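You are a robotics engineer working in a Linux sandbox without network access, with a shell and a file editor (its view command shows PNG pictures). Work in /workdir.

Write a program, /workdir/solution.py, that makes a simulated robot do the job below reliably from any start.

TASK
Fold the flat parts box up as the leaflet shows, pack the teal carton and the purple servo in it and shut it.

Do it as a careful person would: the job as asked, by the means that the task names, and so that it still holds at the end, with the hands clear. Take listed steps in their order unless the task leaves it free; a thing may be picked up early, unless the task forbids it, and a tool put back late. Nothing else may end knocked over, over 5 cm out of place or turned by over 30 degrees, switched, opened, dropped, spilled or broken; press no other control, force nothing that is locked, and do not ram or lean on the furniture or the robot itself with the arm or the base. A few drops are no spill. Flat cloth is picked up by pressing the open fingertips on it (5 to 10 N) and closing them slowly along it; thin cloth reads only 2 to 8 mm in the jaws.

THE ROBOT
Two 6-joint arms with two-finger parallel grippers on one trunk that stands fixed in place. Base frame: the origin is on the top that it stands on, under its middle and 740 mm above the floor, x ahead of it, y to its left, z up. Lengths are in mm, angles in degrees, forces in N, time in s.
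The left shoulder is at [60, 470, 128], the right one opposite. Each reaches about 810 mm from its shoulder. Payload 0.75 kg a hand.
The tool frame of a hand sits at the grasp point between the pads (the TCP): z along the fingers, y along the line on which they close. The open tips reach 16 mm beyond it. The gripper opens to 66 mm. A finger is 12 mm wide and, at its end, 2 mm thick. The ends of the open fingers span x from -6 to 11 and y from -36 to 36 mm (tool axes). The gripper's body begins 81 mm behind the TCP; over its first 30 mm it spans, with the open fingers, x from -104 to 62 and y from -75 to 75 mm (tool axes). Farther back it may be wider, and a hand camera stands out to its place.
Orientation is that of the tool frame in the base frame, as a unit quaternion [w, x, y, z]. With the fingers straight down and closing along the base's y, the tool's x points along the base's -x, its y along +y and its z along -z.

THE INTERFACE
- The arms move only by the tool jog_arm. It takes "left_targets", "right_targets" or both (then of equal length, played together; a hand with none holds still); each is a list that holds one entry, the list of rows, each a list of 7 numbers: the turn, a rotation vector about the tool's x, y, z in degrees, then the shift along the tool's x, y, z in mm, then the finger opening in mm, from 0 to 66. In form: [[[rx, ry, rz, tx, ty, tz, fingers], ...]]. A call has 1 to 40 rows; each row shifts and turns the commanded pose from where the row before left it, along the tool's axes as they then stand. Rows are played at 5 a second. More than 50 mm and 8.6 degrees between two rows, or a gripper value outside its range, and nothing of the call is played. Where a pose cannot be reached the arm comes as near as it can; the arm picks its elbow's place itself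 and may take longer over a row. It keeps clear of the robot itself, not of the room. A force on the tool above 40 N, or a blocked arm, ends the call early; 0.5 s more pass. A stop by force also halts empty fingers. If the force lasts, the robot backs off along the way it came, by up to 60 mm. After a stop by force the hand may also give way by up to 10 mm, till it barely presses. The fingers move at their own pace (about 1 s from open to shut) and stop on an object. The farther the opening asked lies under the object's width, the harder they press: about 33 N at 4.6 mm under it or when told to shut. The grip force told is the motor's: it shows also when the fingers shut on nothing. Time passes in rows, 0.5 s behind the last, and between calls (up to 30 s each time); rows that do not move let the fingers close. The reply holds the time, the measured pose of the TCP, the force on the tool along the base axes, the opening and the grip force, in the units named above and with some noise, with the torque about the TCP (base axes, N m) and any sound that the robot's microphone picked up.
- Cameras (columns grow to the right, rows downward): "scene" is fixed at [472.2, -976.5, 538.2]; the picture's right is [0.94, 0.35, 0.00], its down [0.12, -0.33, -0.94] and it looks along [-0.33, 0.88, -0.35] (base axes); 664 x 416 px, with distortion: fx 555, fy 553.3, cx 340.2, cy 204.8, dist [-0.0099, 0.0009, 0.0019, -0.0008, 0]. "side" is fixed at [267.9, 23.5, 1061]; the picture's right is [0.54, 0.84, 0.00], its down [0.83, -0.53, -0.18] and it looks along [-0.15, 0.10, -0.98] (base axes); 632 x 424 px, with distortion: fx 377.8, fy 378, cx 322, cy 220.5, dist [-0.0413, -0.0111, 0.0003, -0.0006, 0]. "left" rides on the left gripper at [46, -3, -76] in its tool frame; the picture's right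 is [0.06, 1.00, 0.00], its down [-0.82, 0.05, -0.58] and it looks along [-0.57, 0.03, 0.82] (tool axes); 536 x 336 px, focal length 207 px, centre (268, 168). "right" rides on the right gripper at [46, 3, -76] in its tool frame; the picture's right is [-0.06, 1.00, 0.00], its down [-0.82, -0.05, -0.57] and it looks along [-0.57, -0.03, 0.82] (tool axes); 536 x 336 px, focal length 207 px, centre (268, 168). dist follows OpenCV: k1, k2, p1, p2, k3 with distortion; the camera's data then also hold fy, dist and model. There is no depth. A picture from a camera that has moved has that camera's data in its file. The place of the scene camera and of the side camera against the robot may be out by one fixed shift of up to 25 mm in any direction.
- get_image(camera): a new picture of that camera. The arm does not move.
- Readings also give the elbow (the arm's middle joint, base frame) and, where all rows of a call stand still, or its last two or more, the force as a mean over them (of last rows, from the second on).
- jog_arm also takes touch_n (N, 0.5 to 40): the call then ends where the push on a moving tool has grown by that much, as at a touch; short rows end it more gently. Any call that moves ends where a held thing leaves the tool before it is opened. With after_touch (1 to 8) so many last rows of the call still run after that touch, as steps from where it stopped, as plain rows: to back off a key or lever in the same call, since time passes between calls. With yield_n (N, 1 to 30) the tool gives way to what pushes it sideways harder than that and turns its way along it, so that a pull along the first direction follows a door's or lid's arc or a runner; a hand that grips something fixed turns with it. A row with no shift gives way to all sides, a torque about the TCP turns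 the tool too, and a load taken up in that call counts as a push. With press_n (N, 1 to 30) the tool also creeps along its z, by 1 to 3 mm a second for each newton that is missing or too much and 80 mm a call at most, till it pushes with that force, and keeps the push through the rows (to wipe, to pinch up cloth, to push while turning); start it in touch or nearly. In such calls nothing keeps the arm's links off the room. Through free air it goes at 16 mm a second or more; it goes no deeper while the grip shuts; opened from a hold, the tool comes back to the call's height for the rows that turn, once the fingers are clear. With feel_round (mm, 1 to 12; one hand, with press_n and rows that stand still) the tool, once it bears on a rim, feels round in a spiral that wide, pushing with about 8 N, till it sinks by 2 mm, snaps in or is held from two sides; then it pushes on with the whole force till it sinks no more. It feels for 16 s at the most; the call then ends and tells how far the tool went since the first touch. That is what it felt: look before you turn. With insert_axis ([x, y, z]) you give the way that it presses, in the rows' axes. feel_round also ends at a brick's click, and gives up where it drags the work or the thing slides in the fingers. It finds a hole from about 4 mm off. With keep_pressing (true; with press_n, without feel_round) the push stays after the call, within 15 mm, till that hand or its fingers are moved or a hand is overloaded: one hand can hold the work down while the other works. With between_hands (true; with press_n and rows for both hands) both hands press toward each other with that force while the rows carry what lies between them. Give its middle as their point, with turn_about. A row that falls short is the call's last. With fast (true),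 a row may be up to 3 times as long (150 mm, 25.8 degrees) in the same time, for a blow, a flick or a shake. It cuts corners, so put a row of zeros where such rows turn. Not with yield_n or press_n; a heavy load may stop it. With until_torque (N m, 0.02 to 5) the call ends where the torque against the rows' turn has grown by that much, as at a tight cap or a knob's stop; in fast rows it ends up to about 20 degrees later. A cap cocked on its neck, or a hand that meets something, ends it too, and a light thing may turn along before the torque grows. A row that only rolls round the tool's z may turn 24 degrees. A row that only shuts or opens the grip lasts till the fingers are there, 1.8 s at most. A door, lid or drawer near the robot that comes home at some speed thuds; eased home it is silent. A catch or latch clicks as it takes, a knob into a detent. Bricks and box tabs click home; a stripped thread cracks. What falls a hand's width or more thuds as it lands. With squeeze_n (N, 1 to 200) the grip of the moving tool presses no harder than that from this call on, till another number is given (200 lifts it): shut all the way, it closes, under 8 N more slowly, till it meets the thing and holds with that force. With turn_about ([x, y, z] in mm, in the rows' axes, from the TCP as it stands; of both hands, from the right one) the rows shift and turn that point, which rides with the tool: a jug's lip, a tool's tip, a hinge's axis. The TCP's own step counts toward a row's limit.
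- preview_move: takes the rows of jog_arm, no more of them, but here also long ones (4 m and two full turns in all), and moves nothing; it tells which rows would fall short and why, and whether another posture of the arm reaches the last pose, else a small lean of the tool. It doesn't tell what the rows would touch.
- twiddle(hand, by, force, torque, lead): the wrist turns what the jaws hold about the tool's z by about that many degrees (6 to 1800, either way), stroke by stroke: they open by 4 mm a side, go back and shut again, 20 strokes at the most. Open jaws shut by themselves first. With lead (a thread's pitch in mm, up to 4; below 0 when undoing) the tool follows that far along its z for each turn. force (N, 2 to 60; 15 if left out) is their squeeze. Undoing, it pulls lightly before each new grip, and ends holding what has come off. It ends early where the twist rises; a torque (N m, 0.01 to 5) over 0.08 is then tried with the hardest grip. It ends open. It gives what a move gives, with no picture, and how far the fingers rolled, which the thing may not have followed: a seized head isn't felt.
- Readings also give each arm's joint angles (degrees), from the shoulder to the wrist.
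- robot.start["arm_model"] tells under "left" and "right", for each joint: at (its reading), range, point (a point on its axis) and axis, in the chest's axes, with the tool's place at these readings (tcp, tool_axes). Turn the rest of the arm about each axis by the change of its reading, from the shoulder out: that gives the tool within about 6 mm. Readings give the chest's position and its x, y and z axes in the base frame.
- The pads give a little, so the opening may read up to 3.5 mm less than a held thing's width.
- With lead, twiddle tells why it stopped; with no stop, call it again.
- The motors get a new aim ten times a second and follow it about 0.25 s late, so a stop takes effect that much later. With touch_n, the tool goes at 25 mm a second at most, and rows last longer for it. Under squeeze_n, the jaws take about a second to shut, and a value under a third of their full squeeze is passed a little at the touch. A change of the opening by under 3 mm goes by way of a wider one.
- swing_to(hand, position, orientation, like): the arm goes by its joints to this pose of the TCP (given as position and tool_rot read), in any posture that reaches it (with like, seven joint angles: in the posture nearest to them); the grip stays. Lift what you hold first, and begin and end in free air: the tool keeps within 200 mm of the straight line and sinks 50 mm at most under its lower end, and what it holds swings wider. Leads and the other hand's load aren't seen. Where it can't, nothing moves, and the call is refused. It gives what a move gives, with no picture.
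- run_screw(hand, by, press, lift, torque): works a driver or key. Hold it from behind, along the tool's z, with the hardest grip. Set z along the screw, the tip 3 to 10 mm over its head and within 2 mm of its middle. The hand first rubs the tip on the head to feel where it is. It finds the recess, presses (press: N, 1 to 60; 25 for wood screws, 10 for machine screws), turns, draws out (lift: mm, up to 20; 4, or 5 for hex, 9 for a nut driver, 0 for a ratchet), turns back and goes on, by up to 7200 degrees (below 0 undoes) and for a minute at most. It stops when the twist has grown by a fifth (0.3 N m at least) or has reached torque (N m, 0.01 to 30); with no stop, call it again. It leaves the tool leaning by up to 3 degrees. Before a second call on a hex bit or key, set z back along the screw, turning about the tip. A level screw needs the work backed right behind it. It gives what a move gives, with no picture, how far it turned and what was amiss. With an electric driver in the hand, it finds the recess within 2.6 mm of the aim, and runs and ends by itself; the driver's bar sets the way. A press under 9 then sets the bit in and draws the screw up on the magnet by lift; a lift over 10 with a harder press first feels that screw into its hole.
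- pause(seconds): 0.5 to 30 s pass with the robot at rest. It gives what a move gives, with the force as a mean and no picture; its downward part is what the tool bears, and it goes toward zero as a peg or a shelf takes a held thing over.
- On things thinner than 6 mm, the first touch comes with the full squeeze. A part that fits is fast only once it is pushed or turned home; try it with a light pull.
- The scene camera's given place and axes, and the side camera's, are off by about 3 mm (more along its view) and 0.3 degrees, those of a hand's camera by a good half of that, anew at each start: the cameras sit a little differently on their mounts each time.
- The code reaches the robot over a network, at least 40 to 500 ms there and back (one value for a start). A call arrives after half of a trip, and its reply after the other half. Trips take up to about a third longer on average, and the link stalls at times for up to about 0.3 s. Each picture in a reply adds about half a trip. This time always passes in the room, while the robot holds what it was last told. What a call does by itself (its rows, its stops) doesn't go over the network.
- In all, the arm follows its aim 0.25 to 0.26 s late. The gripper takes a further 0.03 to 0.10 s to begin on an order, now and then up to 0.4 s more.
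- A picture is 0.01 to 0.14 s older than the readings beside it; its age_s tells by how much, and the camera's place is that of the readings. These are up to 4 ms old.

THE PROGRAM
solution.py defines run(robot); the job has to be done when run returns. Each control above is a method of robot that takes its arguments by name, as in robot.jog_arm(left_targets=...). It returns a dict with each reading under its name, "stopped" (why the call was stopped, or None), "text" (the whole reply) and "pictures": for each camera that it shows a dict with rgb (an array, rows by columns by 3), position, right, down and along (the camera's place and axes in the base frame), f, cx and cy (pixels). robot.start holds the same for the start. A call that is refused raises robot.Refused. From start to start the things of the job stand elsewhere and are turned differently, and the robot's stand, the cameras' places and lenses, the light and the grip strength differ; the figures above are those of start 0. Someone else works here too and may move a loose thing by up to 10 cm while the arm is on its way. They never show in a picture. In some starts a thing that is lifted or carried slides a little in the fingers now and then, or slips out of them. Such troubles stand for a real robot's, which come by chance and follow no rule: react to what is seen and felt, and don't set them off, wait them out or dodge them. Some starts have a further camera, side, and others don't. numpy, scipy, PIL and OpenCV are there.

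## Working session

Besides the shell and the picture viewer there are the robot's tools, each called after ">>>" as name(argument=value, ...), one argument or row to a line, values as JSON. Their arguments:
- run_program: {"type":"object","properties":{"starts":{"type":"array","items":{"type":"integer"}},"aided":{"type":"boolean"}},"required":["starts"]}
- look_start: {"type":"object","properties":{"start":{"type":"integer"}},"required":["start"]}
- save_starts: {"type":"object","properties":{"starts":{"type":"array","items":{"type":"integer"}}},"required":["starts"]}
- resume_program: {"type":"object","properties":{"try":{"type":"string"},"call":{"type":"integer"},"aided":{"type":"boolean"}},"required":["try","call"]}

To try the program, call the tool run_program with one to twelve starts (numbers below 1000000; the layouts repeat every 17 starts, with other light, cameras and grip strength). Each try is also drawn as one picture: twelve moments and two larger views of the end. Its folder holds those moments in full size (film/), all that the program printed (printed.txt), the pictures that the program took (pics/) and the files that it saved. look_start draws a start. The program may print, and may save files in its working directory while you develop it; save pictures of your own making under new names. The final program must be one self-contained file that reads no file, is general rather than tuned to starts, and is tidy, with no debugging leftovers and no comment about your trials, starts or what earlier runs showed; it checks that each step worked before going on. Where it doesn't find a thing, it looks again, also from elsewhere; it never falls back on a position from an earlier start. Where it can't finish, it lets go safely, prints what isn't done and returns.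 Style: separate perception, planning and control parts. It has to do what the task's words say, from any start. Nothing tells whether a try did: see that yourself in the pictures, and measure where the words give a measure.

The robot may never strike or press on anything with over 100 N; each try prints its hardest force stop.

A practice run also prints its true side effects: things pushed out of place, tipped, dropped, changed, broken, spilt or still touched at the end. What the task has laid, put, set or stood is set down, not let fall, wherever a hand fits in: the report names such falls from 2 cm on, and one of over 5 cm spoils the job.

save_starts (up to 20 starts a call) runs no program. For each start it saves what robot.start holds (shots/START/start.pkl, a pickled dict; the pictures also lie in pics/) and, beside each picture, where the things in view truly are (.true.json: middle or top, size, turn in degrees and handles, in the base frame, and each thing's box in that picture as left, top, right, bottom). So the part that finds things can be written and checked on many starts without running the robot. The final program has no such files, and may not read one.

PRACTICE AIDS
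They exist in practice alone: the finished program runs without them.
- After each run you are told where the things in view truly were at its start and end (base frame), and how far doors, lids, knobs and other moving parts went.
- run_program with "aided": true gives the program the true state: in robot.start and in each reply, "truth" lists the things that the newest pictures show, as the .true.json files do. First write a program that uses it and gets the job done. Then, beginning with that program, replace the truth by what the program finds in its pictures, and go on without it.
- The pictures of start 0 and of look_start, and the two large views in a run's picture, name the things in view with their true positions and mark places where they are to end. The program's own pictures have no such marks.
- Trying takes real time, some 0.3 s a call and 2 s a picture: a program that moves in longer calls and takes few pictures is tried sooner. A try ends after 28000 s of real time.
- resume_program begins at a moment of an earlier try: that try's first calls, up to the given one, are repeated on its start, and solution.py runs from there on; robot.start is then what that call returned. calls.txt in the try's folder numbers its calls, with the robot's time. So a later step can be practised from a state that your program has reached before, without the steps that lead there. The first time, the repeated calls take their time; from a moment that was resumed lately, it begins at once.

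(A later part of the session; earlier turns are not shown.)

>>> run_program(
  starts=[100,102,103,109,110,111,86,94],
  aided=true,
)

```text
start 100: the program ran to its end; ended at 836 s after 511 calls; force stops 5, the hardest at 46 N; side effects: none; picture: runs/084_start100/film.png
truly, at the start (base frame, mm): flat parts box middle [136.0, -226.0, 2.0], turned 178.0 degrees; teal carton middle [133.0, 76.0, 8.0], turned 170.0 degrees; flat parts box inside top [136.0, -227.0, 3.0], turned 178.0 degrees; purple servo middle [107.0, 202.0, 10.0], turned 166.0 degrees; box leaflet middle [420.0, -307.0, 133.0], turned -88.0 degrees; red t-shirt middle [337.0, 247.0, 40.0]; flat parts box left front ear middle [260.0, -122.0, 2.0], turned to -0.0 degrees (shut 90.0, open 0.0); white basket middle [325.0, 265.0, 30.0], turned -90.0 degrees; flat parts box left lid wing middle [238.0, -449.0, 2.0], turned to 0.0 degrees (shut 90.0, open 0.0); flat parts box left back ear middle [253.0, -337.0, 2.0], turned to 0.0 degrees (shut 90.0, open 0.0); flat parts box inner wall middle [141.0, -51.0, 2.0], turned to -0.0 degrees (shut 90.0, open 0.0); flat parts box wall top middle [140.0, -83.0, 2.0], turned to -0.0 degrees (shut 90.0, open 0.0); flat parts box front wall middle [139.0, -115.0, 2.0], turned to -0.0 degrees (shut 90.0, open 0.0); folded blue t-shirt middle [320.0, -678.0, 31.0], turned -89.0 degrees; flat parts box left side middle [256.0, -230.0, 2.0], turned to 0.0 degrees (shut 90.0, open 0.0); folded blue t-shirt middle [328.0, -673.0, 10.0], turned -91.0 degrees
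truly, at the end (base frame, mm): flat parts box middle [161.0, 13.0, 2.0], turned -177.0 degrees; teal carton middle [129.0, 20.0, 11.0], turned -178.0 degrees; flat parts box inside top [161.0, 11.0, 3.0], turned -177.0 degrees; purple servo middle [205.0, 21.0, 13.0], turned -177.0 degrees; flat parts box wall top middle [156.0, 91.0, 60.0], turned to 81.6 degrees (shut 90.0, open 0.0); flat parts box front wall middle [156.0, 95.0, 31.0], turned to 89.6 degrees (shut 90.0, open 0.0); flat parts box inner wall middle [156.0, 88.0, 32.0], turned to 97.6 degrees (shut 90.0, open 0.0); flat parts box back wall middle [166.0, -70.0, 31.0], turned to 87.9 degrees (shut 90.0, open 0.0); flat parts box lid flap middle [157.0, 83.0, 31.0], turned to 86.2 degrees (shut 90.0, open 0.0); flat parts box left front ear middle [218.0, 95.0, 30.0], turned to 89.6 degrees (shut 90.0, open 0.0); flat parts box left back ear middle [227.0, -61.0, 30.0], turned to 90.1 degrees (shut 90.0, open 0.0); flat parts box right front ear middle [94.0, 88.0, 31.0], turned to 89.6 degrees (shut 90.0, open 0.0); flat parts box right back ear middle [103.0, -69.0, 31.0], turned to 89.5 degrees (shut 90.0, open 0.0); flat parts box lid middle [161.0, 6.0, 57.0], turned to 93.6 degrees (shut 90.0, open 0.0); flat parts box left lid wing middle [247.0, 14.0, 35.0], turned to 91.6 degrees (shut 90.0, open 0.0); flat parts box left side middle [252.0, 18.0, 31.0], turned to 91.0 degrees (shut 90.0, open 0.0)
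truly, parts that move: flat parts box left front ear turns from 90 (shut) to 0 (open) degrees: -0 at the start, -72.9 to 159.8 on the way, 89.6 at the end; flat parts box left lid wing turns from 90 (shut) to 0 (open) degrees: 0 at the start, 0 to 163.8 on the way, 91.6 at the end; flat parts box left back ear turns from 90 (shut) to 0 (open) degrees: 0 at the start, -72.9 to 170.8 on the way, 90.1 at the end; flat parts box inner wall turns from 90 (shut) to 0 (open) degrees: -0 at the start, -0 to 108.7 on the way, 97.6 at the end; flat parts box wall top turns from 90 (shut) to 0 (open) degrees: -0 at the start, -0 to 96.5 on the way, 81.6 at the end; flat parts box front wall turns from 90 (shut) to 0 (open) degrees: -0 at the start, -0 to 90.5 on the way, 89.6 at the end; flat parts box left side turns from 90 (shut) to 0 (open) degrees: 0 at the start, 0 to 159.4 on the way, 91 at the end; flat parts box lid turns from 90 (shut) to 0 (open) degrees: 0 at the start, -2.9 to 93.6 on the way, 93.6 at the end

start 102: the program ran to its end; ended at 1012 s after 612 calls; force stops 0; side effects: none; picture: runs/084_start102/film.png
truly, at the start (base frame, mm): flat parts box middle [27.0, 209.0, 2.0], turned -16.0 degrees; teal carton middle [113.0, -177.0, 8.0], turned -47.0 degrees; flat parts box inside top [28.0, 210.0, 3.0], turned -16.0 degrees; purple servo middle [115.0, -29.0, 10.0], turned -61.0 degrees; flat parts box right lid wing middle [192.0, 391.0, 2.0], turned to 0.0 degrees (shut 90.0, open 0.0); flat parts box right back ear middle [172.0, 280.0, 2.0], turned to 0.0 degrees (shut 90.0, open 0.0); flat parts box lid flap middle [113.0, 514.0, 2.0], turned to 0.0 degrees (shut 90.0, open 0.0); flat parts box lid middle [86.0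, 417.0, 2.0], turned to 0.0 degrees (shut 90.0, open 0.0); flat parts box back wall middle [57.0, 315.0, 2.0], turned to -0.0 degrees (shut 90.0, open 0.0); flat parts box right side middle [144.0, 176.0, 2.0], turned to -0.0 degrees (shut 90.0, open 0.0)
truly, at the end (base frame, mm): flat parts box middle [153.0, -8.0, 2.0], turned -2.0 degrees; teal carton middle [123.0, -15.0, 11.0], turned 180.0 degrees; flat parts box inside top [153.0, -7.0, 3.0], turned -2.0 degrees; purple servo middle [198.0, -17.0, 13.0], turned 178.0 degrees; flat parts box wall top middle [150.0, -87.0, 60.0], turned to 80.5 degrees (shut 90.0, open 0.0); flat parts box lid flap middle [150.0, -79.0, 35.0], turned to 87.6 degrees (shut 90.0, open 0.0); flat parts box front wall middle [149.0, -90.0, 31.0], turned to 89.6 degrees (shut 90.0, open 0.0); flat parts box inner wall middle [150.0, -83.0, 32.0], turned to 98.7 degrees (shut 90.0, open 0.0); flat parts box back wall middle [156.0, 74.0, 31.0], turned to 87.8 degrees (shut 90.0, open 0.0); flat parts box left front ear middle [87.0, -84.0, 31.0], turned to 89.6 degrees (shut 90.0, open 0.0); flat parts box right front ear middle [211.0, -89.0, 30.0], turned to 89.6 degrees (shut 90.0, open 0.0); flat parts box right back ear middle [217.0, 68.0, 30.0], turned to 89.5 degrees (shut 90.0, open 0.0); flat parts box left back ear middle [93.0, 72.0, 31.0], turned to 89.5 degrees (shut 90.0, open 0.0); flat parts box lid middle [153.0, -1.0, 59.0], turned to 92.2 degrees (shut 90.0, open 0.0); flat parts box left lid wing middle [67.0, -1.0, 37.0], turned to 94.1 degrees (shut 90.0, open 0.0); flat parts box left side middle [61.0, -5.0, 31.0], turned to 89.7 degrees (shut 90.0, open 0.0)
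truly, parts that move: flat parts box right lid wing turns from 90 (shut) to 0 (open) degrees: 0 at the start, 0 to 158.5 on the way, 91.8 at the end; flat parts box right back ear turns from 90 (shut) to 0 (open) degrees: 0 at the start, -76.1 to 158.2 on the way, 89.5 at the end; flat parts box lid flap turns from 90 (shut) to 0 (open) degrees: 0 at the start, -35.5 to 133.8 on the way, 87.6 at the end; flat parts box lid turns from 90 (shut) to 0 (open) degrees: 0 at the start, -0.8 to 94.6 on the way, 92.2 at the end; flat parts box back wall turns from 90 (shut) to 0 (open) degrees: -0 at the start, -3.4 to 90.7 on the way, 87.8 at the end; flat parts box right side turns from 90 (shut) to 0 (open) degrees: -0 at the start, -0 to 160.4 on the way, 91 at the end; flat parts box right front ear turns from 90 (shut) to 0 (open) degrees: -0 at the start, -76.1 to 149.7 on the way, 89.6 at the end; flat parts box front wall turns from 90 (shut) to 0 (open) degrees: -0 at the start, -0 to 90.5 on the way, 89.6 at the end

start 103: the program ran to its end; ended at 965 s after 601 calls; force stops 2, the hardest at 46 N; side effects: none; picture: runs/084_start103/film.png
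truly, at the start (base frame, mm): flat parts box middle [151.0, -194.0, 2.0], turned 153.0 degrees; teal carton middle [103.0, 222.0, 8.0], turned -6.0 degrees; flat parts box inside top [150.0, -195.0, 3.0], turned 153.0 degrees; purple servo middle [8.0, 257.0, 10.0], turned 93.0 degrees; box leaflet middle [451.0, -183.0, 133.0], turned -107.0 degrees; flat parts box left side middle [258.0, -249.0, 2.0], turned to 0.0 degrees (shut 90.0, open 0.0); flat parts box left front ear middle [307.0, -153.0, 2.0], turned to -0.0 degrees (shut 90.0, open 0.0); flat parts box left back ear middle [209.0, -344.0, 2.0], turned to 0.0 degrees (shut 90.0, open 0.0); flat parts box inner wall middle [231.0, -38.0, 2.0], turned to -0.0 degrees (shut 90.0, open 0.0); red t-shirt middle [337.0, 297.0, 40.0]; flat parts box wall top middle [216.0, -66.0, 2.0], turned to -0.0 degrees (shut 90.0, open 0.0); flat parts box front wall middle [201.0, -95.0, 2.0], turned to -0.0 degrees (shut 90.0, open 0.0); white basket middle [325.0, 315.0, 30.0], turned -90.0 degrees; flat parts box back wall middle [100.0, -292.0, 2.0], turned to -0.0 degrees (shut 90.0, open 0.0); flat parts box left lid wing middle [148.0, -439.0, 2.0], turned to 0.0 degrees (shut 90.0, open 0.0); flat parts box right front ear middle [93.0, -43.0, 2.0], turned to -0.0 degrees (shut 90.0, open 0.0)
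truly, at the end (base frame, mm): flat parts box middle [178.0, -19.0, 2.0], turned 180.0 degrees; teal carton middle [145.0, -12.0, 11.0], turned -1.0 degrees; flat parts box inside top [178.0, -20.0, 3.0], turned 180.0 degrees; purple servo middle [220.0, -14.0, 13.0], turned -179.0 degrees; flat parts box back wall middle [177.0, -101.0, 31.0], turned to 87.8 degrees (shut 90.0, open 0.0); flat parts box wall top middle [178.0, 60.0, 60.0], turned to 81.9 degrees (shut 90.0, open 0.0); flat parts box right back ear middle [115.0, -97.0, 31.0], turned to 89.5 degrees (shut 90.0, open 0.0); flat parts box left back ear middle [239.0, -97.0, 30.0], turned to 89.9 degrees (shut 90.0, open 0.0); flat parts box lid flap middle [178.0, 52.0, 38.0], turned to 88.6 degrees (shut 90.0, open 0.0); flat parts box front wall middle [178.0, 63.0, 31.0], turned to 89.6 degrees (shut 90.0, open 0.0); flat parts box inner wall middle [178.0, 56.0, 32.0], turned to 97.3 degrees (shut 90.0, open 0.0); flat parts box lid middle [178.0, -26.0, 61.0], turned to 91.1 degrees (shut 90.0, open 0.0); flat parts box left front ear middle [240.0, 59.0, 30.0], turned to 89.6 degrees (shut 90.0, open 0.0); flat parts box right lid wing middle [94.0, -21.0, 39.0], turned to 97.1 degrees (shut 90.0, open 0.0); flat parts box left lid wing middle [263.0, -22.0, 39.0], turned to 93.5 degrees (shut 90.0, open 0.0); flat parts box right side middle [86.0, -18.0, 31.0], turned to 89.6 degrees (shut 90.0, open 0.0)
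truly, parts that move: flat parts box left side turns from 90 (shut) to 0 (open) degrees: 0 at the start, 0 to 161.7 on the way, 91.1 at the end; flat parts box left front ear turns from 90 (shut) to 0 (open) degrees: -0 at the start, -78.9 to 155 on the way, 89.6 at the end; flat parts box left back ear turns from 90 (shut) to 0 (open) degrees: 0 at the start, -78.9 to 166.4 on the way, 89.9 at the end; flat parts box inner wall turns from 90 (shut) to 0 (open) degrees: -0 at the start, -0 to 108.6 on the way, 97.3 at the end; flat parts box wall top turns from 90 (shut) to 0 (open) degrees: -0 at the start, -0 to 97.2 on the way, 81.9 at the end; flat parts box front wall turns from 90 (shut) to 0 (open) degrees: -0 at the start, -0 to 90.9 on the way, 89.6 at the end; flat parts box back wall turns from 90 (shut) to 0 (open) degrees: -0 at the start, -3 to 90.6 on the way, 87.8 at the end; flat parts box left lid wing turns from 90 (shut) to 0 (open) degrees: 0 at the start, 0 to 167.2 on the way, 93.5 at the end

start 109: the program ran to its end; ended at 991 s after 619 calls; force stops 4, the hardest at 48 N; side effects: post box flap is still touched; picture: runs/084_start109/film.png
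truly, at the start (base frame, mm): flat parts box middle [85.0, -232.0, 2.0], turned 166.0 degrees; teal carton middle [14.0, 109.0, 8.0], turned -81.0 degrees; flat parts box inside top [85.0, -234.0, 3.0], turned 166.0 degrees; purple servo middle [157.0, 245.0, 10.0], turned -11.0 degrees; box leaflet middle [411.0, -149.0, 133.0], turned -88.0 degrees; flat parts box inner wall middle [129.0, -63.0, 2.0], turned to -0.0 degrees (shut 90.0, open 0.0); flat parts box left front ear middle [229.0, -158.0, 2.0], turned to -0.0 degrees (shut 90.0, open 0.0); flat parts box wall top middle [121.0, -94.0, 2.0], turned to -0.0 degrees (shut 90.0, open 0.0); red t-shirt middle [337.0, 247.0, 40.0]; flat parts box front wall middle [113.0, -125.0, 2.0], turned to -0.0 degrees (shut 90.0, open 0.0); flat parts box left side middle [202.0, -263.0, 2.0], turned to -0.0 degrees (shut 90.0, open 0.0); white basket middle [325.0, 265.0, 30.0], turned -90.0 degrees; flat parts box left back ear middle [175.0, -367.0, 2.0], turned to 0.0 degrees (shut 90.0, open 0.0); flat parts box right front ear middle [-4.0, -98.0, 2.0], turned to -0.0 degrees (shut 90.0, open 0.0); flat parts box left lid wing middle [136.0, -473.0, 2.0], turned to 0.0 degrees (shut 90.0, open 0.0); flat parts box back wall middle [58.0, -340.0, 2.0], turned to -0.0 degrees (shut 90.0, open 0.0)
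truly, at the end (base frame, mm): flat parts box middle [202.0, 77.0, 2.0], turned 171.0 degrees; teal carton middle [170.0, 98.0, 11.0], turned -10.0 degrees; flat parts box inside top [201.0, 76.0, 3.0], turned 171.0 degrees; purple servo middle [243.0, 81.0, 13.0], turned -9.0 degrees; flat parts box lid flap middle [155.0, -210.0, 92.0], turned to -21.7 degrees (shut 90.0, open 0.0); flat parts box lid middle [169.0, -123.0, 44.0], turned to 33.8 degrees (shut 90.0, open 0.0); flat parts box right lid wing middle [85.0, -100.0, 65.0], turned to 90.5 degrees (shut 90.0, open 0.0); flat parts box left lid wing middle [255.0, -128.0, 65.0], turned to 93.7 degrees (shut 90.0, open 0.0); flat parts box wall top middle [214.0, 155.0, 59.0], turned to 93.2 degrees (shut 90.0, open 0.0); flat parts box back wall middle [184.0, -32.0, 2.0], turned to 0.0 degrees (shut 90.0, open 0.0); flat parts box left side middle [291.0, 63.0, 31.0], turned to 91.2 degrees (shut 90.0, open 0.0); flat parts box left back ear middle [250.0, -10.0, 30.0], turned to 90.1 degrees (shut 90.0, open 0.0); flat parts box inner wall middle [214.0, 151.0, 31.0], turned to 86.1 degrees (shut 90.0, open 0.0); flat parts box front wall middle [215.0, 158.0, 31.0], turned to 89.5 degrees (shut 90.0, open 0.0); flat parts box left front ear middle [275.0, 145.0, 30.0], turned to 89.6 degrees (shut 90.0, open 0.0); flat parts box right back ear middle [128.0, 11.0, 30.0], turned to 90.8 degrees (shut 90.0, open 0.0)
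truly, parts that move: flat parts box inner wall turns from 90 (shut) to 0 (open) degrees: -0 at the start, -0 to 108.7 on the way, 86.1 at the end; flat parts box left front ear turns from 90 (shut) to 0 (open) degrees: -0 at the start, -78.8 to 153.8 on the way, 89.6 at the end; flat parts box wall top turns from 90 (shut) to 0 (open) degrees: -0 at the start, -0 to 98.5 on the way, 93.2 at the end; flat parts box front wall turns from 90 (shut) to 0 (open) degrees: -0 at the start, -0 to 90.5 on the way, 89.5 at the end; flat parts box left side turns from 90 (shut) to 0 (open) degrees: -0 at the start, -0 to 161.8 on the way, 91.2 at the end; flat parts box left back ear turns from 90 (shut) to 0 (open) degrees: 0 at the start, -78.8 to 166 on the way, 90.1 at the end; flat parts box right front ear turns from 90 (shut) to 0 (open) degrees: -0 at the start, -48.2 to 152.1 on the way, 89.6 at the end; flat parts box left lid wing turns from 90 (shut) to 0 (open) degrees: 0 at the start, 0 to 164.5 on the way, 93.7 at the end

start 110: the program ran to its end; ended at 774 s after 525 calls; force stops 3, the hardest at 40 N; side effects: post box right side is still touched; picture: runs/084_start110/film.png
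truly, at the start (base frame, mm): flat parts box middle [158.0, -139.0, 2.0], turned 165.0 degrees; teal carton middle [0.0, 168.0, 8.0], turned 103.0 degrees; flat parts box inside top [158.0, -140.0, 3.0], turned 165.0 degrees; purple servo middle [161.0, 150.0, 10.0], turned -47.0 degrees; box leaflet middle [460.0, -190.0, 133.0], turned -84.0 degrees; flat parts box left side middle [275.0, -169.0, 2.0], turned to 0.0 degrees (shut 90.0, open 0.0); flat parts box left front ear middle [302.0, -65.0, 2.0], turned to -0.0 degrees (shut 90.0, open 0.0); red t-shirt middle [337.0, 247.0, 40.0]; flat parts box left back ear middle [248.0, -273.0, 2.0], turned to 0.0 degrees (shut 90.0, open 0.0); white basket middle [325.0, 265.0, 30.0], turned -90.0 degrees; flat parts box front wall middle [186.0, -32.0, 2.0], turned to -0.0 degrees (shut 90.0, open 0.0); flat parts box wall top middle [194.0, 0.0, 2.0], turned to -0.0 degrees (shut 90.0, open 0.0); flat parts box inner wall middle [202.0, 31.0, 2.0], turned to -0.0 degrees (shut 90.0, open 0.0); flat parts box back wall middle [130.0, -246.0, 2.0], turned to -0.0 degrees (shut 90.0, open 0.0); flat parts box left lid wing middle [209.0, -379.0, 2.0], turned to 0.0 degrees (shut 90.0, open 0.0); flat parts box right side middle [42.0, -108.0, 2.0], turned to -0.0 degrees (shut 90.0, open 0.0)
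truly, at the end (base frame, mm): flat parts box middle [160.0, -118.0, 7.0], turned 177.0 degrees; teal carton middle [0.0, 168.0, 8.0], turned 103.0 degrees; flat parts box inside top [160.0, -120.0, 9.0], turned 177.0 degrees; purple servo middle [161.0, 150.0, 10.0], turned -47.0 degrees; flat parts box right side middle [70.0, -116.0, 36.0], turned to 91.4 degrees (shut 90.0, open 0.0); flat parts box right back ear middle [95.0, -197.0, 30.0], turned to 87.4 degrees (shut 90.0, open 0.0); flat parts box inner wall middle [164.0, -26.0, 84.0], turned to 74.1 degrees (shut 90.0, open 0.0); flat parts box wall top middle [165.0, -3.0, 64.0], turned to 14.9 degrees (shut 90.0, open 0.0); flat parts box front wall middle [165.0, -20.0, 37.0], turned to 51.9 degrees (shut 90.0, open 0.0); flat parts box right front ear middle [102.0, -39.0, 41.0], turned to 88.4 degrees (shut 90.0, open 0.0); flat parts box left front ear middle [225.0, -44.0, 41.0], turned to 88.6 degrees (shut 90.0, open 0.0); flat parts box back wall middle [155.0, -229.0, 2.0], turned to 4.1 degrees (shut 90.0, open 0.0); flat parts box left back ear middle [218.0, -200.0, 30.0], turned to 91.2 degrees (shut 90.0, open 0.0); flat parts box left side middle [251.0, -124.0, 36.0], turned to 91.9 degrees (shut 90.0, open 0.0); flat parts box right lid wing middle [41.0, -332.0, 2.0], turned to 1.4 degrees (shut 90.0, open 0.0); flat parts box lid middle [151.0, -334.0, 2.0], turned to -0.0 degrees (shut 90.0, open 0.0)
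truly, parts that move: flat parts box left side turns from 90 (shut) to 0 (open) degrees: 0 at the start, 0 to 161.1 on the way, 91.9 at the end; flat parts box left front ear turns from 90 (shut) to 0 (open) degrees: -0 at the start, -78.5 to 149.9 on the way, 88.6 at the end; flat parts box left back ear turns from 90 (shut) to 0 (open) degrees: 0 at the start, -78.5 to 164.5 on the way, 91.2 at the end; flat parts box front wall turns from 90 (shut) to 0 (open) degrees: -0 at the start, -0.3 to 90.9 on the way, 51.9 at the end; flat parts box wall top turns from 90 (shut) to 0 (open) degrees: -0 at the start, -0 to 79.4 on the way, 14.9 at the end; flat parts box inner wall turns from 90 (shut) to 0 (open) degrees: -0 at the start, -0 to 126.1 on the way, 74.1 at the end; flat parts box back wall turns from 90 (shut) to 0 (open) degrees: -0 at the start, -3.3 to 5.1 on the way, 4.1 at the end; flat parts box left lid wing turns from 90 (shut) to 0 (open) degrees: 0 at the start, 0 to 0.2 on the way, 0.2 at the end

start 111: the program ran to its end; ended at 1004 s after 633 calls; force stops 3, the hardest at 45 N; side effects: none; picture: runs/084_start111/film.png
truly, at the start (base frame, mm): flat parts box middle [96.0, -182.0, 2.0], turned 155.0 degrees; teal carton middle [53.0, 169.0, 8.0], turned -158.0 degrees; flat parts box inside top [95.0, -184.0, 3.0], turned 155.0 degrees; purple servo middle [104.0, 89.0, 10.0], turned 180.0 degrees; white basket middle [325.0, 215.0, 30.0], turned -90.0 degrees; red t-shirt middle [337.0, 197.0, 40.0]; box leaflet middle [445.0, -191.0, 133.0], turned -86.0 degrees; flat parts box left back ear middle [159.0, -331.0, 2.0], turned to 0.0 degrees (shut 90.0, open 0.0); flat parts box left side middle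 [205.0, -234.0, 2.0], turned to -0.0 degrees (shut 90.0, open 0.0); flat parts box left front ear middle [251.0, -137.0, 2.0], turned to -0.0 degrees (shut 90.0, open 0.0); flat parts box left lid wing middle [101.0, -428.0, 2.0], turned to 0.0 degrees (shut 90.0, open 0.0); flat parts box back wall middle [48.0, -283.0, 2.0], turned to -0.0 degrees (shut 90.0, open 0.0); flat parts box lid middle [3.0, -378.0, 2.0], turned to -0.0 degrees (shut 90.0, open 0.0); flat parts box front wall middle [143.0, -82.0, 2.0], turned to -0.0 degrees (shut 90.0, open 0.0); flat parts box wall top middle [157.0, -53.0, 2.0], turned to -0.0 degrees (shut 90.0, open 0.0)
truly, at the end (base frame, mm): flat parts box middle [162.0, -13.0, 2.0], turned 178.0 degrees; teal carton middle [130.0, 1.0, 11.0], turned -4.0 degrees; flat parts box inside top [162.0, -14.0, 3.0], turned 178.0 degrees; purple servo middle [210.0, -14.0, 13.0], turned 176.0 degrees; flat parts box wall top middle [164.0, 66.0, 60.0], turned to 81.4 degrees (shut 90.0, open 0.0); flat parts box back wall middle [160.0, -95.0, 31.0], turned to 87.9 degrees (shut 90.0, open 0.0); flat parts box front wall middle [165.0, 69.0, 31.0], turned to 89.6 degrees (shut 90.0, open 0.0); flat parts box inner wall middle [164.0, 62.0, 32.0], turned to 97.9 degrees (shut 90.0, open 0.0); flat parts box lid flap middle [164.0, 58.0, 33.0], turned to 87.0 degrees (shut 90.0, open 0.0); flat parts box right front ear middle [102.0, 68.0, 31.0], turned to 89.6 degrees (shut 90.0, open 0.0); flat parts box left back ear middle [221.0, -93.0, 30.0], turned to 89.5 degrees (shut 90.0, open 0.0); flat parts box right back ear middle [98.0, -89.0, 31.0], turned to 89.5 degrees (shut 90.0, open 0.0); flat parts box left front ear middle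 [226.0, 64.0, 30.0], turned to 89.6 degrees (shut 90.0, open 0.0); flat parts box lid middle [162.0, -20.0, 59.0], turned to 92.9 degrees (shut 90.0, open 0.0); flat parts box right lid wing middle [76.0, -14.0, 36.0], turned to 92.6 degrees (shut 90.0, open 0.0); flat parts box right side middle [71.0, -10.0, 31.0], turned to 89.7 degrees (shut 90.0, open 0.0)
truly, parts that move: flat parts box left back ear turns from 90 (shut) to 0 (open) degrees: 0 at the start, -78.9 to 159.8 on the way, 89.5 at the end; flat parts box left side turns from 90 (shut) to 0 (open) degrees: -0 at the start, -0 to 161.3 on the way, 91.2 at the end; flat parts box left front ear turns from 90 (shut) to 0 (open) degrees: -0 at the start, -78.9 to 159.5 on the way, 89.6 at the end; flat parts box left lid wing turns from 90 (shut) to 0 (open) degrees: 0 at the start, 0 to 165 on the way, 93.1 at the end; flat parts box back wall turns from 90 (shut) to 0 (open) degrees: -0 at the start, -3.2 to 90.4 on the way, 87.9 at the end; flat parts box lid turns from 90 (shut) to 0 (open) degrees: -0 at the start, -0.9 to 94.6 on the way, 92.9 at the end; flat parts box front wall turns from 90 (shut) to 0 (open) degrees: -0 at the start, -0.1 to 91 on the way, 89.6 at the end; flat parts box wall top turns from 90 (shut) to 0 (open) degrees: -0 at the start, -0 to 96.6 on the way, 81.4 at the end

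start 86: the program ran to its end; ended at 962 s after 529 calls; force stops 2, the hardest at 52 N; side effects: none; picture: runs/084_start86/film.png
truly, at the start (base frame, mm): flat parts box middle [151.0, -194.0, 2.0], turned 153.0 degrees; teal carton middle [103.0, 222.0, 8.0], turned -6.0 degrees; flat parts box inside top [150.0, -195.0, 3.0], turned 153.0 degrees; purple servo middle [7.0, 257.0, 10.0], turned 93.0 degrees; box leaflet middle [451.0, -183.0, 133.0], turned -107.0 degrees; flat parts box left front ear middle [307.0, -153.0, 2.0], turned to -0.0 degrees (shut 90.0, open 0.0); flat parts box left side middle [258.0, -249.0, 2.0], turned to 0.0 degrees (shut 90.0, open 0.0); red t-shirt middle [337.0, 297.0, 40.0]; flat parts box inner wall middle [231.0, -38.0, 2.0], turned to -0.0 degrees (shut 90.0, open 0.0); white basket middle [325.0, 315.0, 30.0], turned -90.0 degrees; flat parts box front wall middle [201.0, -95.0, 2.0], turned to -0.0 degrees (shut 90.0, open 0.0); flat parts box left back ear middle [209.0, -344.0, 2.0], turned to 0.0 degrees (shut 90.0, open 0.0); flat parts box wall top middle [216.0, -66.0, 2.0], turned to -0.0 degrees (shut 90.0, open 0.0); flat parts box back wall middle [100.0, -292.0, 2.0], turned to -0.0 degrees (shut 90.0, open 0.0); flat parts box right front ear middle [93.0, -43.0, 2.0], turned to -0.0 degrees (shut 90.0, open 0.0); flat parts box left lid wing middle [148.0, -439.0, 2.0], turned to 0.0 degrees (shut 90.0, open 0.0)
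truly, at the end (base frame, mm): flat parts box middle [184.0, -9.0, 2.0], turned -178.0 degrees; teal carton middle [151.0, -1.0, 11.0], turned 1.0 degrees; flat parts box inside top [184.0, -11.0, 3.0], turned -178.0 degrees; purple servo middle [226.0, -1.0, 13.0], turned -175.0 degrees; flat parts box wall top middle [181.0, 70.0, 60.0], turned to 83.8 degrees (shut 90.0, open 0.0); flat parts box back wall middle [187.0, -92.0, 31.0], turned to 87.9 degrees (shut 90.0, open 0.0); flat parts box front wall middle [181.0, 73.0, 31.0], turned to 89.5 degrees (shut 90.0, open 0.0); flat parts box inner wall middle [181.0, 66.0, 32.0], turned to 95.5 degrees (shut 90.0, open 0.0); flat parts box right back ear middle [124.0, -90.0, 31.0], turned to 89.5 degrees (shut 90.0, open 0.0); flat parts box left back ear middle [248.0, -85.0, 30.0], turned to 89.5 degrees (shut 90.0, open 0.0); flat parts box left front ear middle [242.0, 72.0, 30.0], turned to 89.6 degrees (shut 90.0, open 0.0); flat parts box right front ear middle [119.0, 67.0, 31.0], turned to 89.6 degrees (shut 90.0, open 0.0); flat parts box lid middle [184.0, -16.0, 57.0], turned to 93.6 degrees (shut 90.0, open 0.0); flat parts box right lid wing middle [97.0, -16.0, 35.0], turned to 90.8 degrees (shut 90.0, open 0.0); flat parts box left lid wing middle [270.0, -10.0, 35.0], turned to 91.8 degrees (shut 90.0, open 0.0); flat parts box right side middle [92.0, -12.0, 31.0], turned to 89.5 degrees (shut 90.0, open 0.0)
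truly, parts that move: flat parts box left front ear turns from 90 (shut) to 0 (open) degrees: -0 at the start, -78.1 to 152.4 on the way, 89.6 at the end; flat parts box left side turns from 90 (shut) to 0 (open) degrees: 0 at the start, 0 to 161 on the way, 91.1 at the end; flat parts box inner wall turns from 90 (shut) to 0 (open) degrees: -0 at the start, -0 to 108.4 on the way, 95.5 at the end; flat parts box front wall turns from 90 (shut) to 0 (open) degrees: -0 at the start, -0 to 90.8 on the way, 89.5 at the end; flat parts box left back ear turns from 90 (shut) to 0 (open) degrees: 0 at the start, -78 to 167.4 on the way, 89.5 at the end; flat parts box wall top turns from 90 (shut) to 0 (open) degrees: -0 at the start, -0 to 97.4 on the way, 83.8 at the end; flat parts box back wall turns from 90 (shut) to 0 (open) degrees: -0 at the start, -3.3 to 90.7 on the way, 87.9 at the end; flat parts box right front ear turns from 90 (shut) to 0 (open) degrees: -0 at the start, -51.6 to 154.4 on the way, 89.6 at the end

start 94: the program ran to its end; ended at 1195 s after 711 calls; force stops 10, the hardest at 56 N; side effects: tee basket white was pushed out of place; picture: runs/084_start94/film.png
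truly, at the start (base frame, mm): flat parts box middle [96.0, -182.0, 2.0], turned 155.0 degrees; teal carton middle [53.0, 169.0, 8.0], turned -158.0 degrees; flat parts box inside top [95.0, -184.0, 3.0], turned 155.0 degrees; purple servo middle [104.0, 89.0, 10.0], turned 180.0 degrees; box leaflet middle [445.0, -191.0, 133.0], turned -86.0 degrees; flat parts box left back ear middle [159.0, -331.0, 2.0], turned to 0.0 degrees (shut 90.0, open 0.0); flat parts box left side middle [205.0, -234.0, 2.0], turned to -0.0 degrees (shut 90.0, open 0.0); flat parts box left lid wing middle [101.0, -428.0, 2.0], turned to 0.0 degrees (shut 90.0, open 0.0); red t-shirt middle [337.0, 197.0, 40.0]; white basket middle [325.0, 215.0, 30.0], turned -90.0 degrees; flat parts box left front ear middle [251.0, -137.0, 2.0], turned to -0.0 degrees (shut 90.0, open 0.0); flat parts box back wall middle [48.0, -283.0, 2.0], turned to -0.0 degrees (shut 90.0, open 0.0); flat parts box lid middle [3.0, -378.0, 2.0], turned to -0.0 degrees (shut 90.0, open 0.0); folded blue t-shirt middle [320.0, -728.0, 31.0], turned -89.0 degrees; flat parts box front wall middle [143.0, -82.0, 2.0], turned to -0.0 degrees (shut 90.0, open 0.0); folded blue t-shirt middle [329.0, -723.0, 10.0], turned -91.0 degrees
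truly, at the end (base frame, mm): flat parts box middle [200.0, -62.0, 2.0], turned 175.0 degrees; teal carton middle [170.0, -54.0, 11.0], turned -4.0 degrees; flat parts box inside top [200.0, -64.0, 3.0], turned 175.0 degrees; purple servo middle [247.0, -65.0, 13.0], turned 176.0 degrees; flat parts box wall top middle [207.0, 16.0, 60.0], turned to 85.4 degrees (shut 90.0, open 0.0); flat parts box back wall middle [193.0, -144.0, 31.0], turned to 87.7 degrees (shut 90.0, open 0.0); flat parts box left back ear middle [254.0, -146.0, 30.0], turned to 89.5 degrees (shut 90.0, open 0.0); flat parts box lid flap middle [206.0, 8.0, 40.0], turned to 89.0 degrees (shut 90.0, open 0.0); flat parts box front wall middle [207.0, 20.0, 31.0], turned to 89.5 degrees (shut 90.0, open 0.0); flat parts box lid middle [199.0, -69.0, 62.0], turned to 90.6 degrees (shut 90.0, open 0.0); flat parts box inner wall middle [207.0, 12.0, 31.0], turned to 93.8 degrees (shut 90.0, open 0.0); flat parts box right back ear middle [131.0, -135.0, 31.0], turned to 89.5 degrees (shut 90.0, open 0.0); flat parts box left front ear middle [268.0, 11.0, 30.0], turned to 89.6 degrees (shut 90.0, open 0.0); flat parts box left lid wing middle [286.0, -73.0, 39.0], turned to 91.4 degrees (shut 90.0, open 0.0); flat parts box left side middle [291.0, -70.0, 31.0], turned to 91.1 degrees (shut 90.0, open 0.0); flat parts box right lid wing middle [113.0, -57.0, 39.0], turned to 90.8 degrees (shut 90.0, open 0.0)
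truly, parts that move: flat parts box left back ear turns from 90 (shut) to 0 (open) degrees: 0 at the start, -77.5 to 158.7 on the way, 89.5 at the end; flat parts box left side turns from 90 (shut) to 0 (open) degrees: -0 at the start, -0 to 160.8 on the way, 91.1 at the end; flat parts box left lid wing turns from 90 (shut) to 0 (open) degrees: 0 at the start, 0 to 160.5 on the way, 91.4 at the end; flat parts box left front ear turns from 90 (shut) to 0 (open) degrees: -0 at the start, -77.5 to 157.7 on the way, 89.6 at the end; flat parts box back wall turns from 90 (shut) to 0 (open) degrees: -0 at the start, -3.4 to 90.6 on the way, 87.7 at the end; flat parts box lid turns from 90 (shut) to 0 (open) degrees: -0 at the start, -1 to 94.3 on the way, 90.6 at the end; flat parts box front wall turns from 90 (shut) to 0 (open) degrees: -0 at the start, -0 to 91 on the way, 89.5 at the end; flat parts box right side turns from 90 (shut) to 0 (open) degrees: -0 at the start, -0 to 155.9 on the way, 89.6 at the end
```

```bash
cd /workdir; for r in runs/084*; do echo $r $(grep "==" $r/log.txt | awk '{printf "%s ", $5}'); grep "UNF\|SNAG\|peek" $r/log.txt; done
```

```text
runs/084_start100 t0 t7 t41 t188 t228 t296 t340 t357 t410 t455 t504 t616 t673 t714 t736 t804 t829
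  peek scene ('(161 13 2 -177)', 0) top=82 front=90 inner=98 back=88 flap=86 e--=90 e-+=90 e+-=90 e++=90 lid=94 w-=92 s-=91
runs/084_start102 t0 t7 t39 t293 t333 t400 t445 t462 t518 t564 t612 t742 t799 t844 t867 t935
UNFINISHED the lid is not shut
  peek scene ('(153 -8 2 -2)', 0) top=80 flap=88 front=90 inner=99 back=88 e--=90 e+-=90 e++=90 e-+=90 lid=92 w-=94 s-=90
runs/084_start103 t0 t7 t12 t279 t316 t386 t428 t444 t488 t534 t584 t748 t805 t848 t868 t934 t958
  peek scene ('(178 -19 2 180)', 0) back=88 top=82 e++=90 e-+=90 flap=89 front=90 inner=97 lid=91 e--=90 w+=97 w-=94 s+=90
runs/084_start109 t0 t7 t36 t289 t326 t392 t434 t450 t500 t544 t590 t699 t757 t800 t822
UNFINISHED the lid's flap is not folded
  peek scene ('(202 77 2 171)', 0) flap=-22 lid=34 w+=90 w-=94 top=93 s-=91 e-+=90 inner=86 front=90 e--=90 e++=91
runs/084_start110 t0 t7 t21 t360 t401 t499 t547 t564
UNFINISHED the tabs of the inner wall are not home
  peek scene ('(160 -118 7 177)', 4) s+=91 e++=87 inner=74 top=15 front=52 e+-=88 e--=89 back=4 e-+=91 s-=92 w+=1
runs/084_start111 t0 t7 t46 t374 t412 t508 t552 t569 t614 t660 t706 t818 t876 t919 t940 t972 t998
  peek scene ('(162 -13 2 178)', 0) top=81 back=88 front=90 inner=98 flap=87 e+-=90 e-+=90 e++=90 e--=90 lid=93 w+=93 s+=90
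runs/084_start86 t0 t7 t13 t288 t328 t394 t442 t461 t524 t573 t625 t751 t815 t863 t889 t925 t953
  peek scene ('(184 -9 2 -178)', 0) top=84 back=88 front=90 inner=96 flap=86 e++=90 e-+=90 e--=90 e+-=90 lid=94 w+=91 w-=92
runs/084_start94 t0 t7 t46 t286 t322 t392 t436 t453 t507 t552 t599 t712 t771 t811 t831 t1163 t1188
  peek scene ('(200 -62 2 175)', 0) top=85 back=88 e-+=90 flap=89 front=90 lid=91 inner=94 e++=90 e--=90 w-=91 s-=91 w+=91
```

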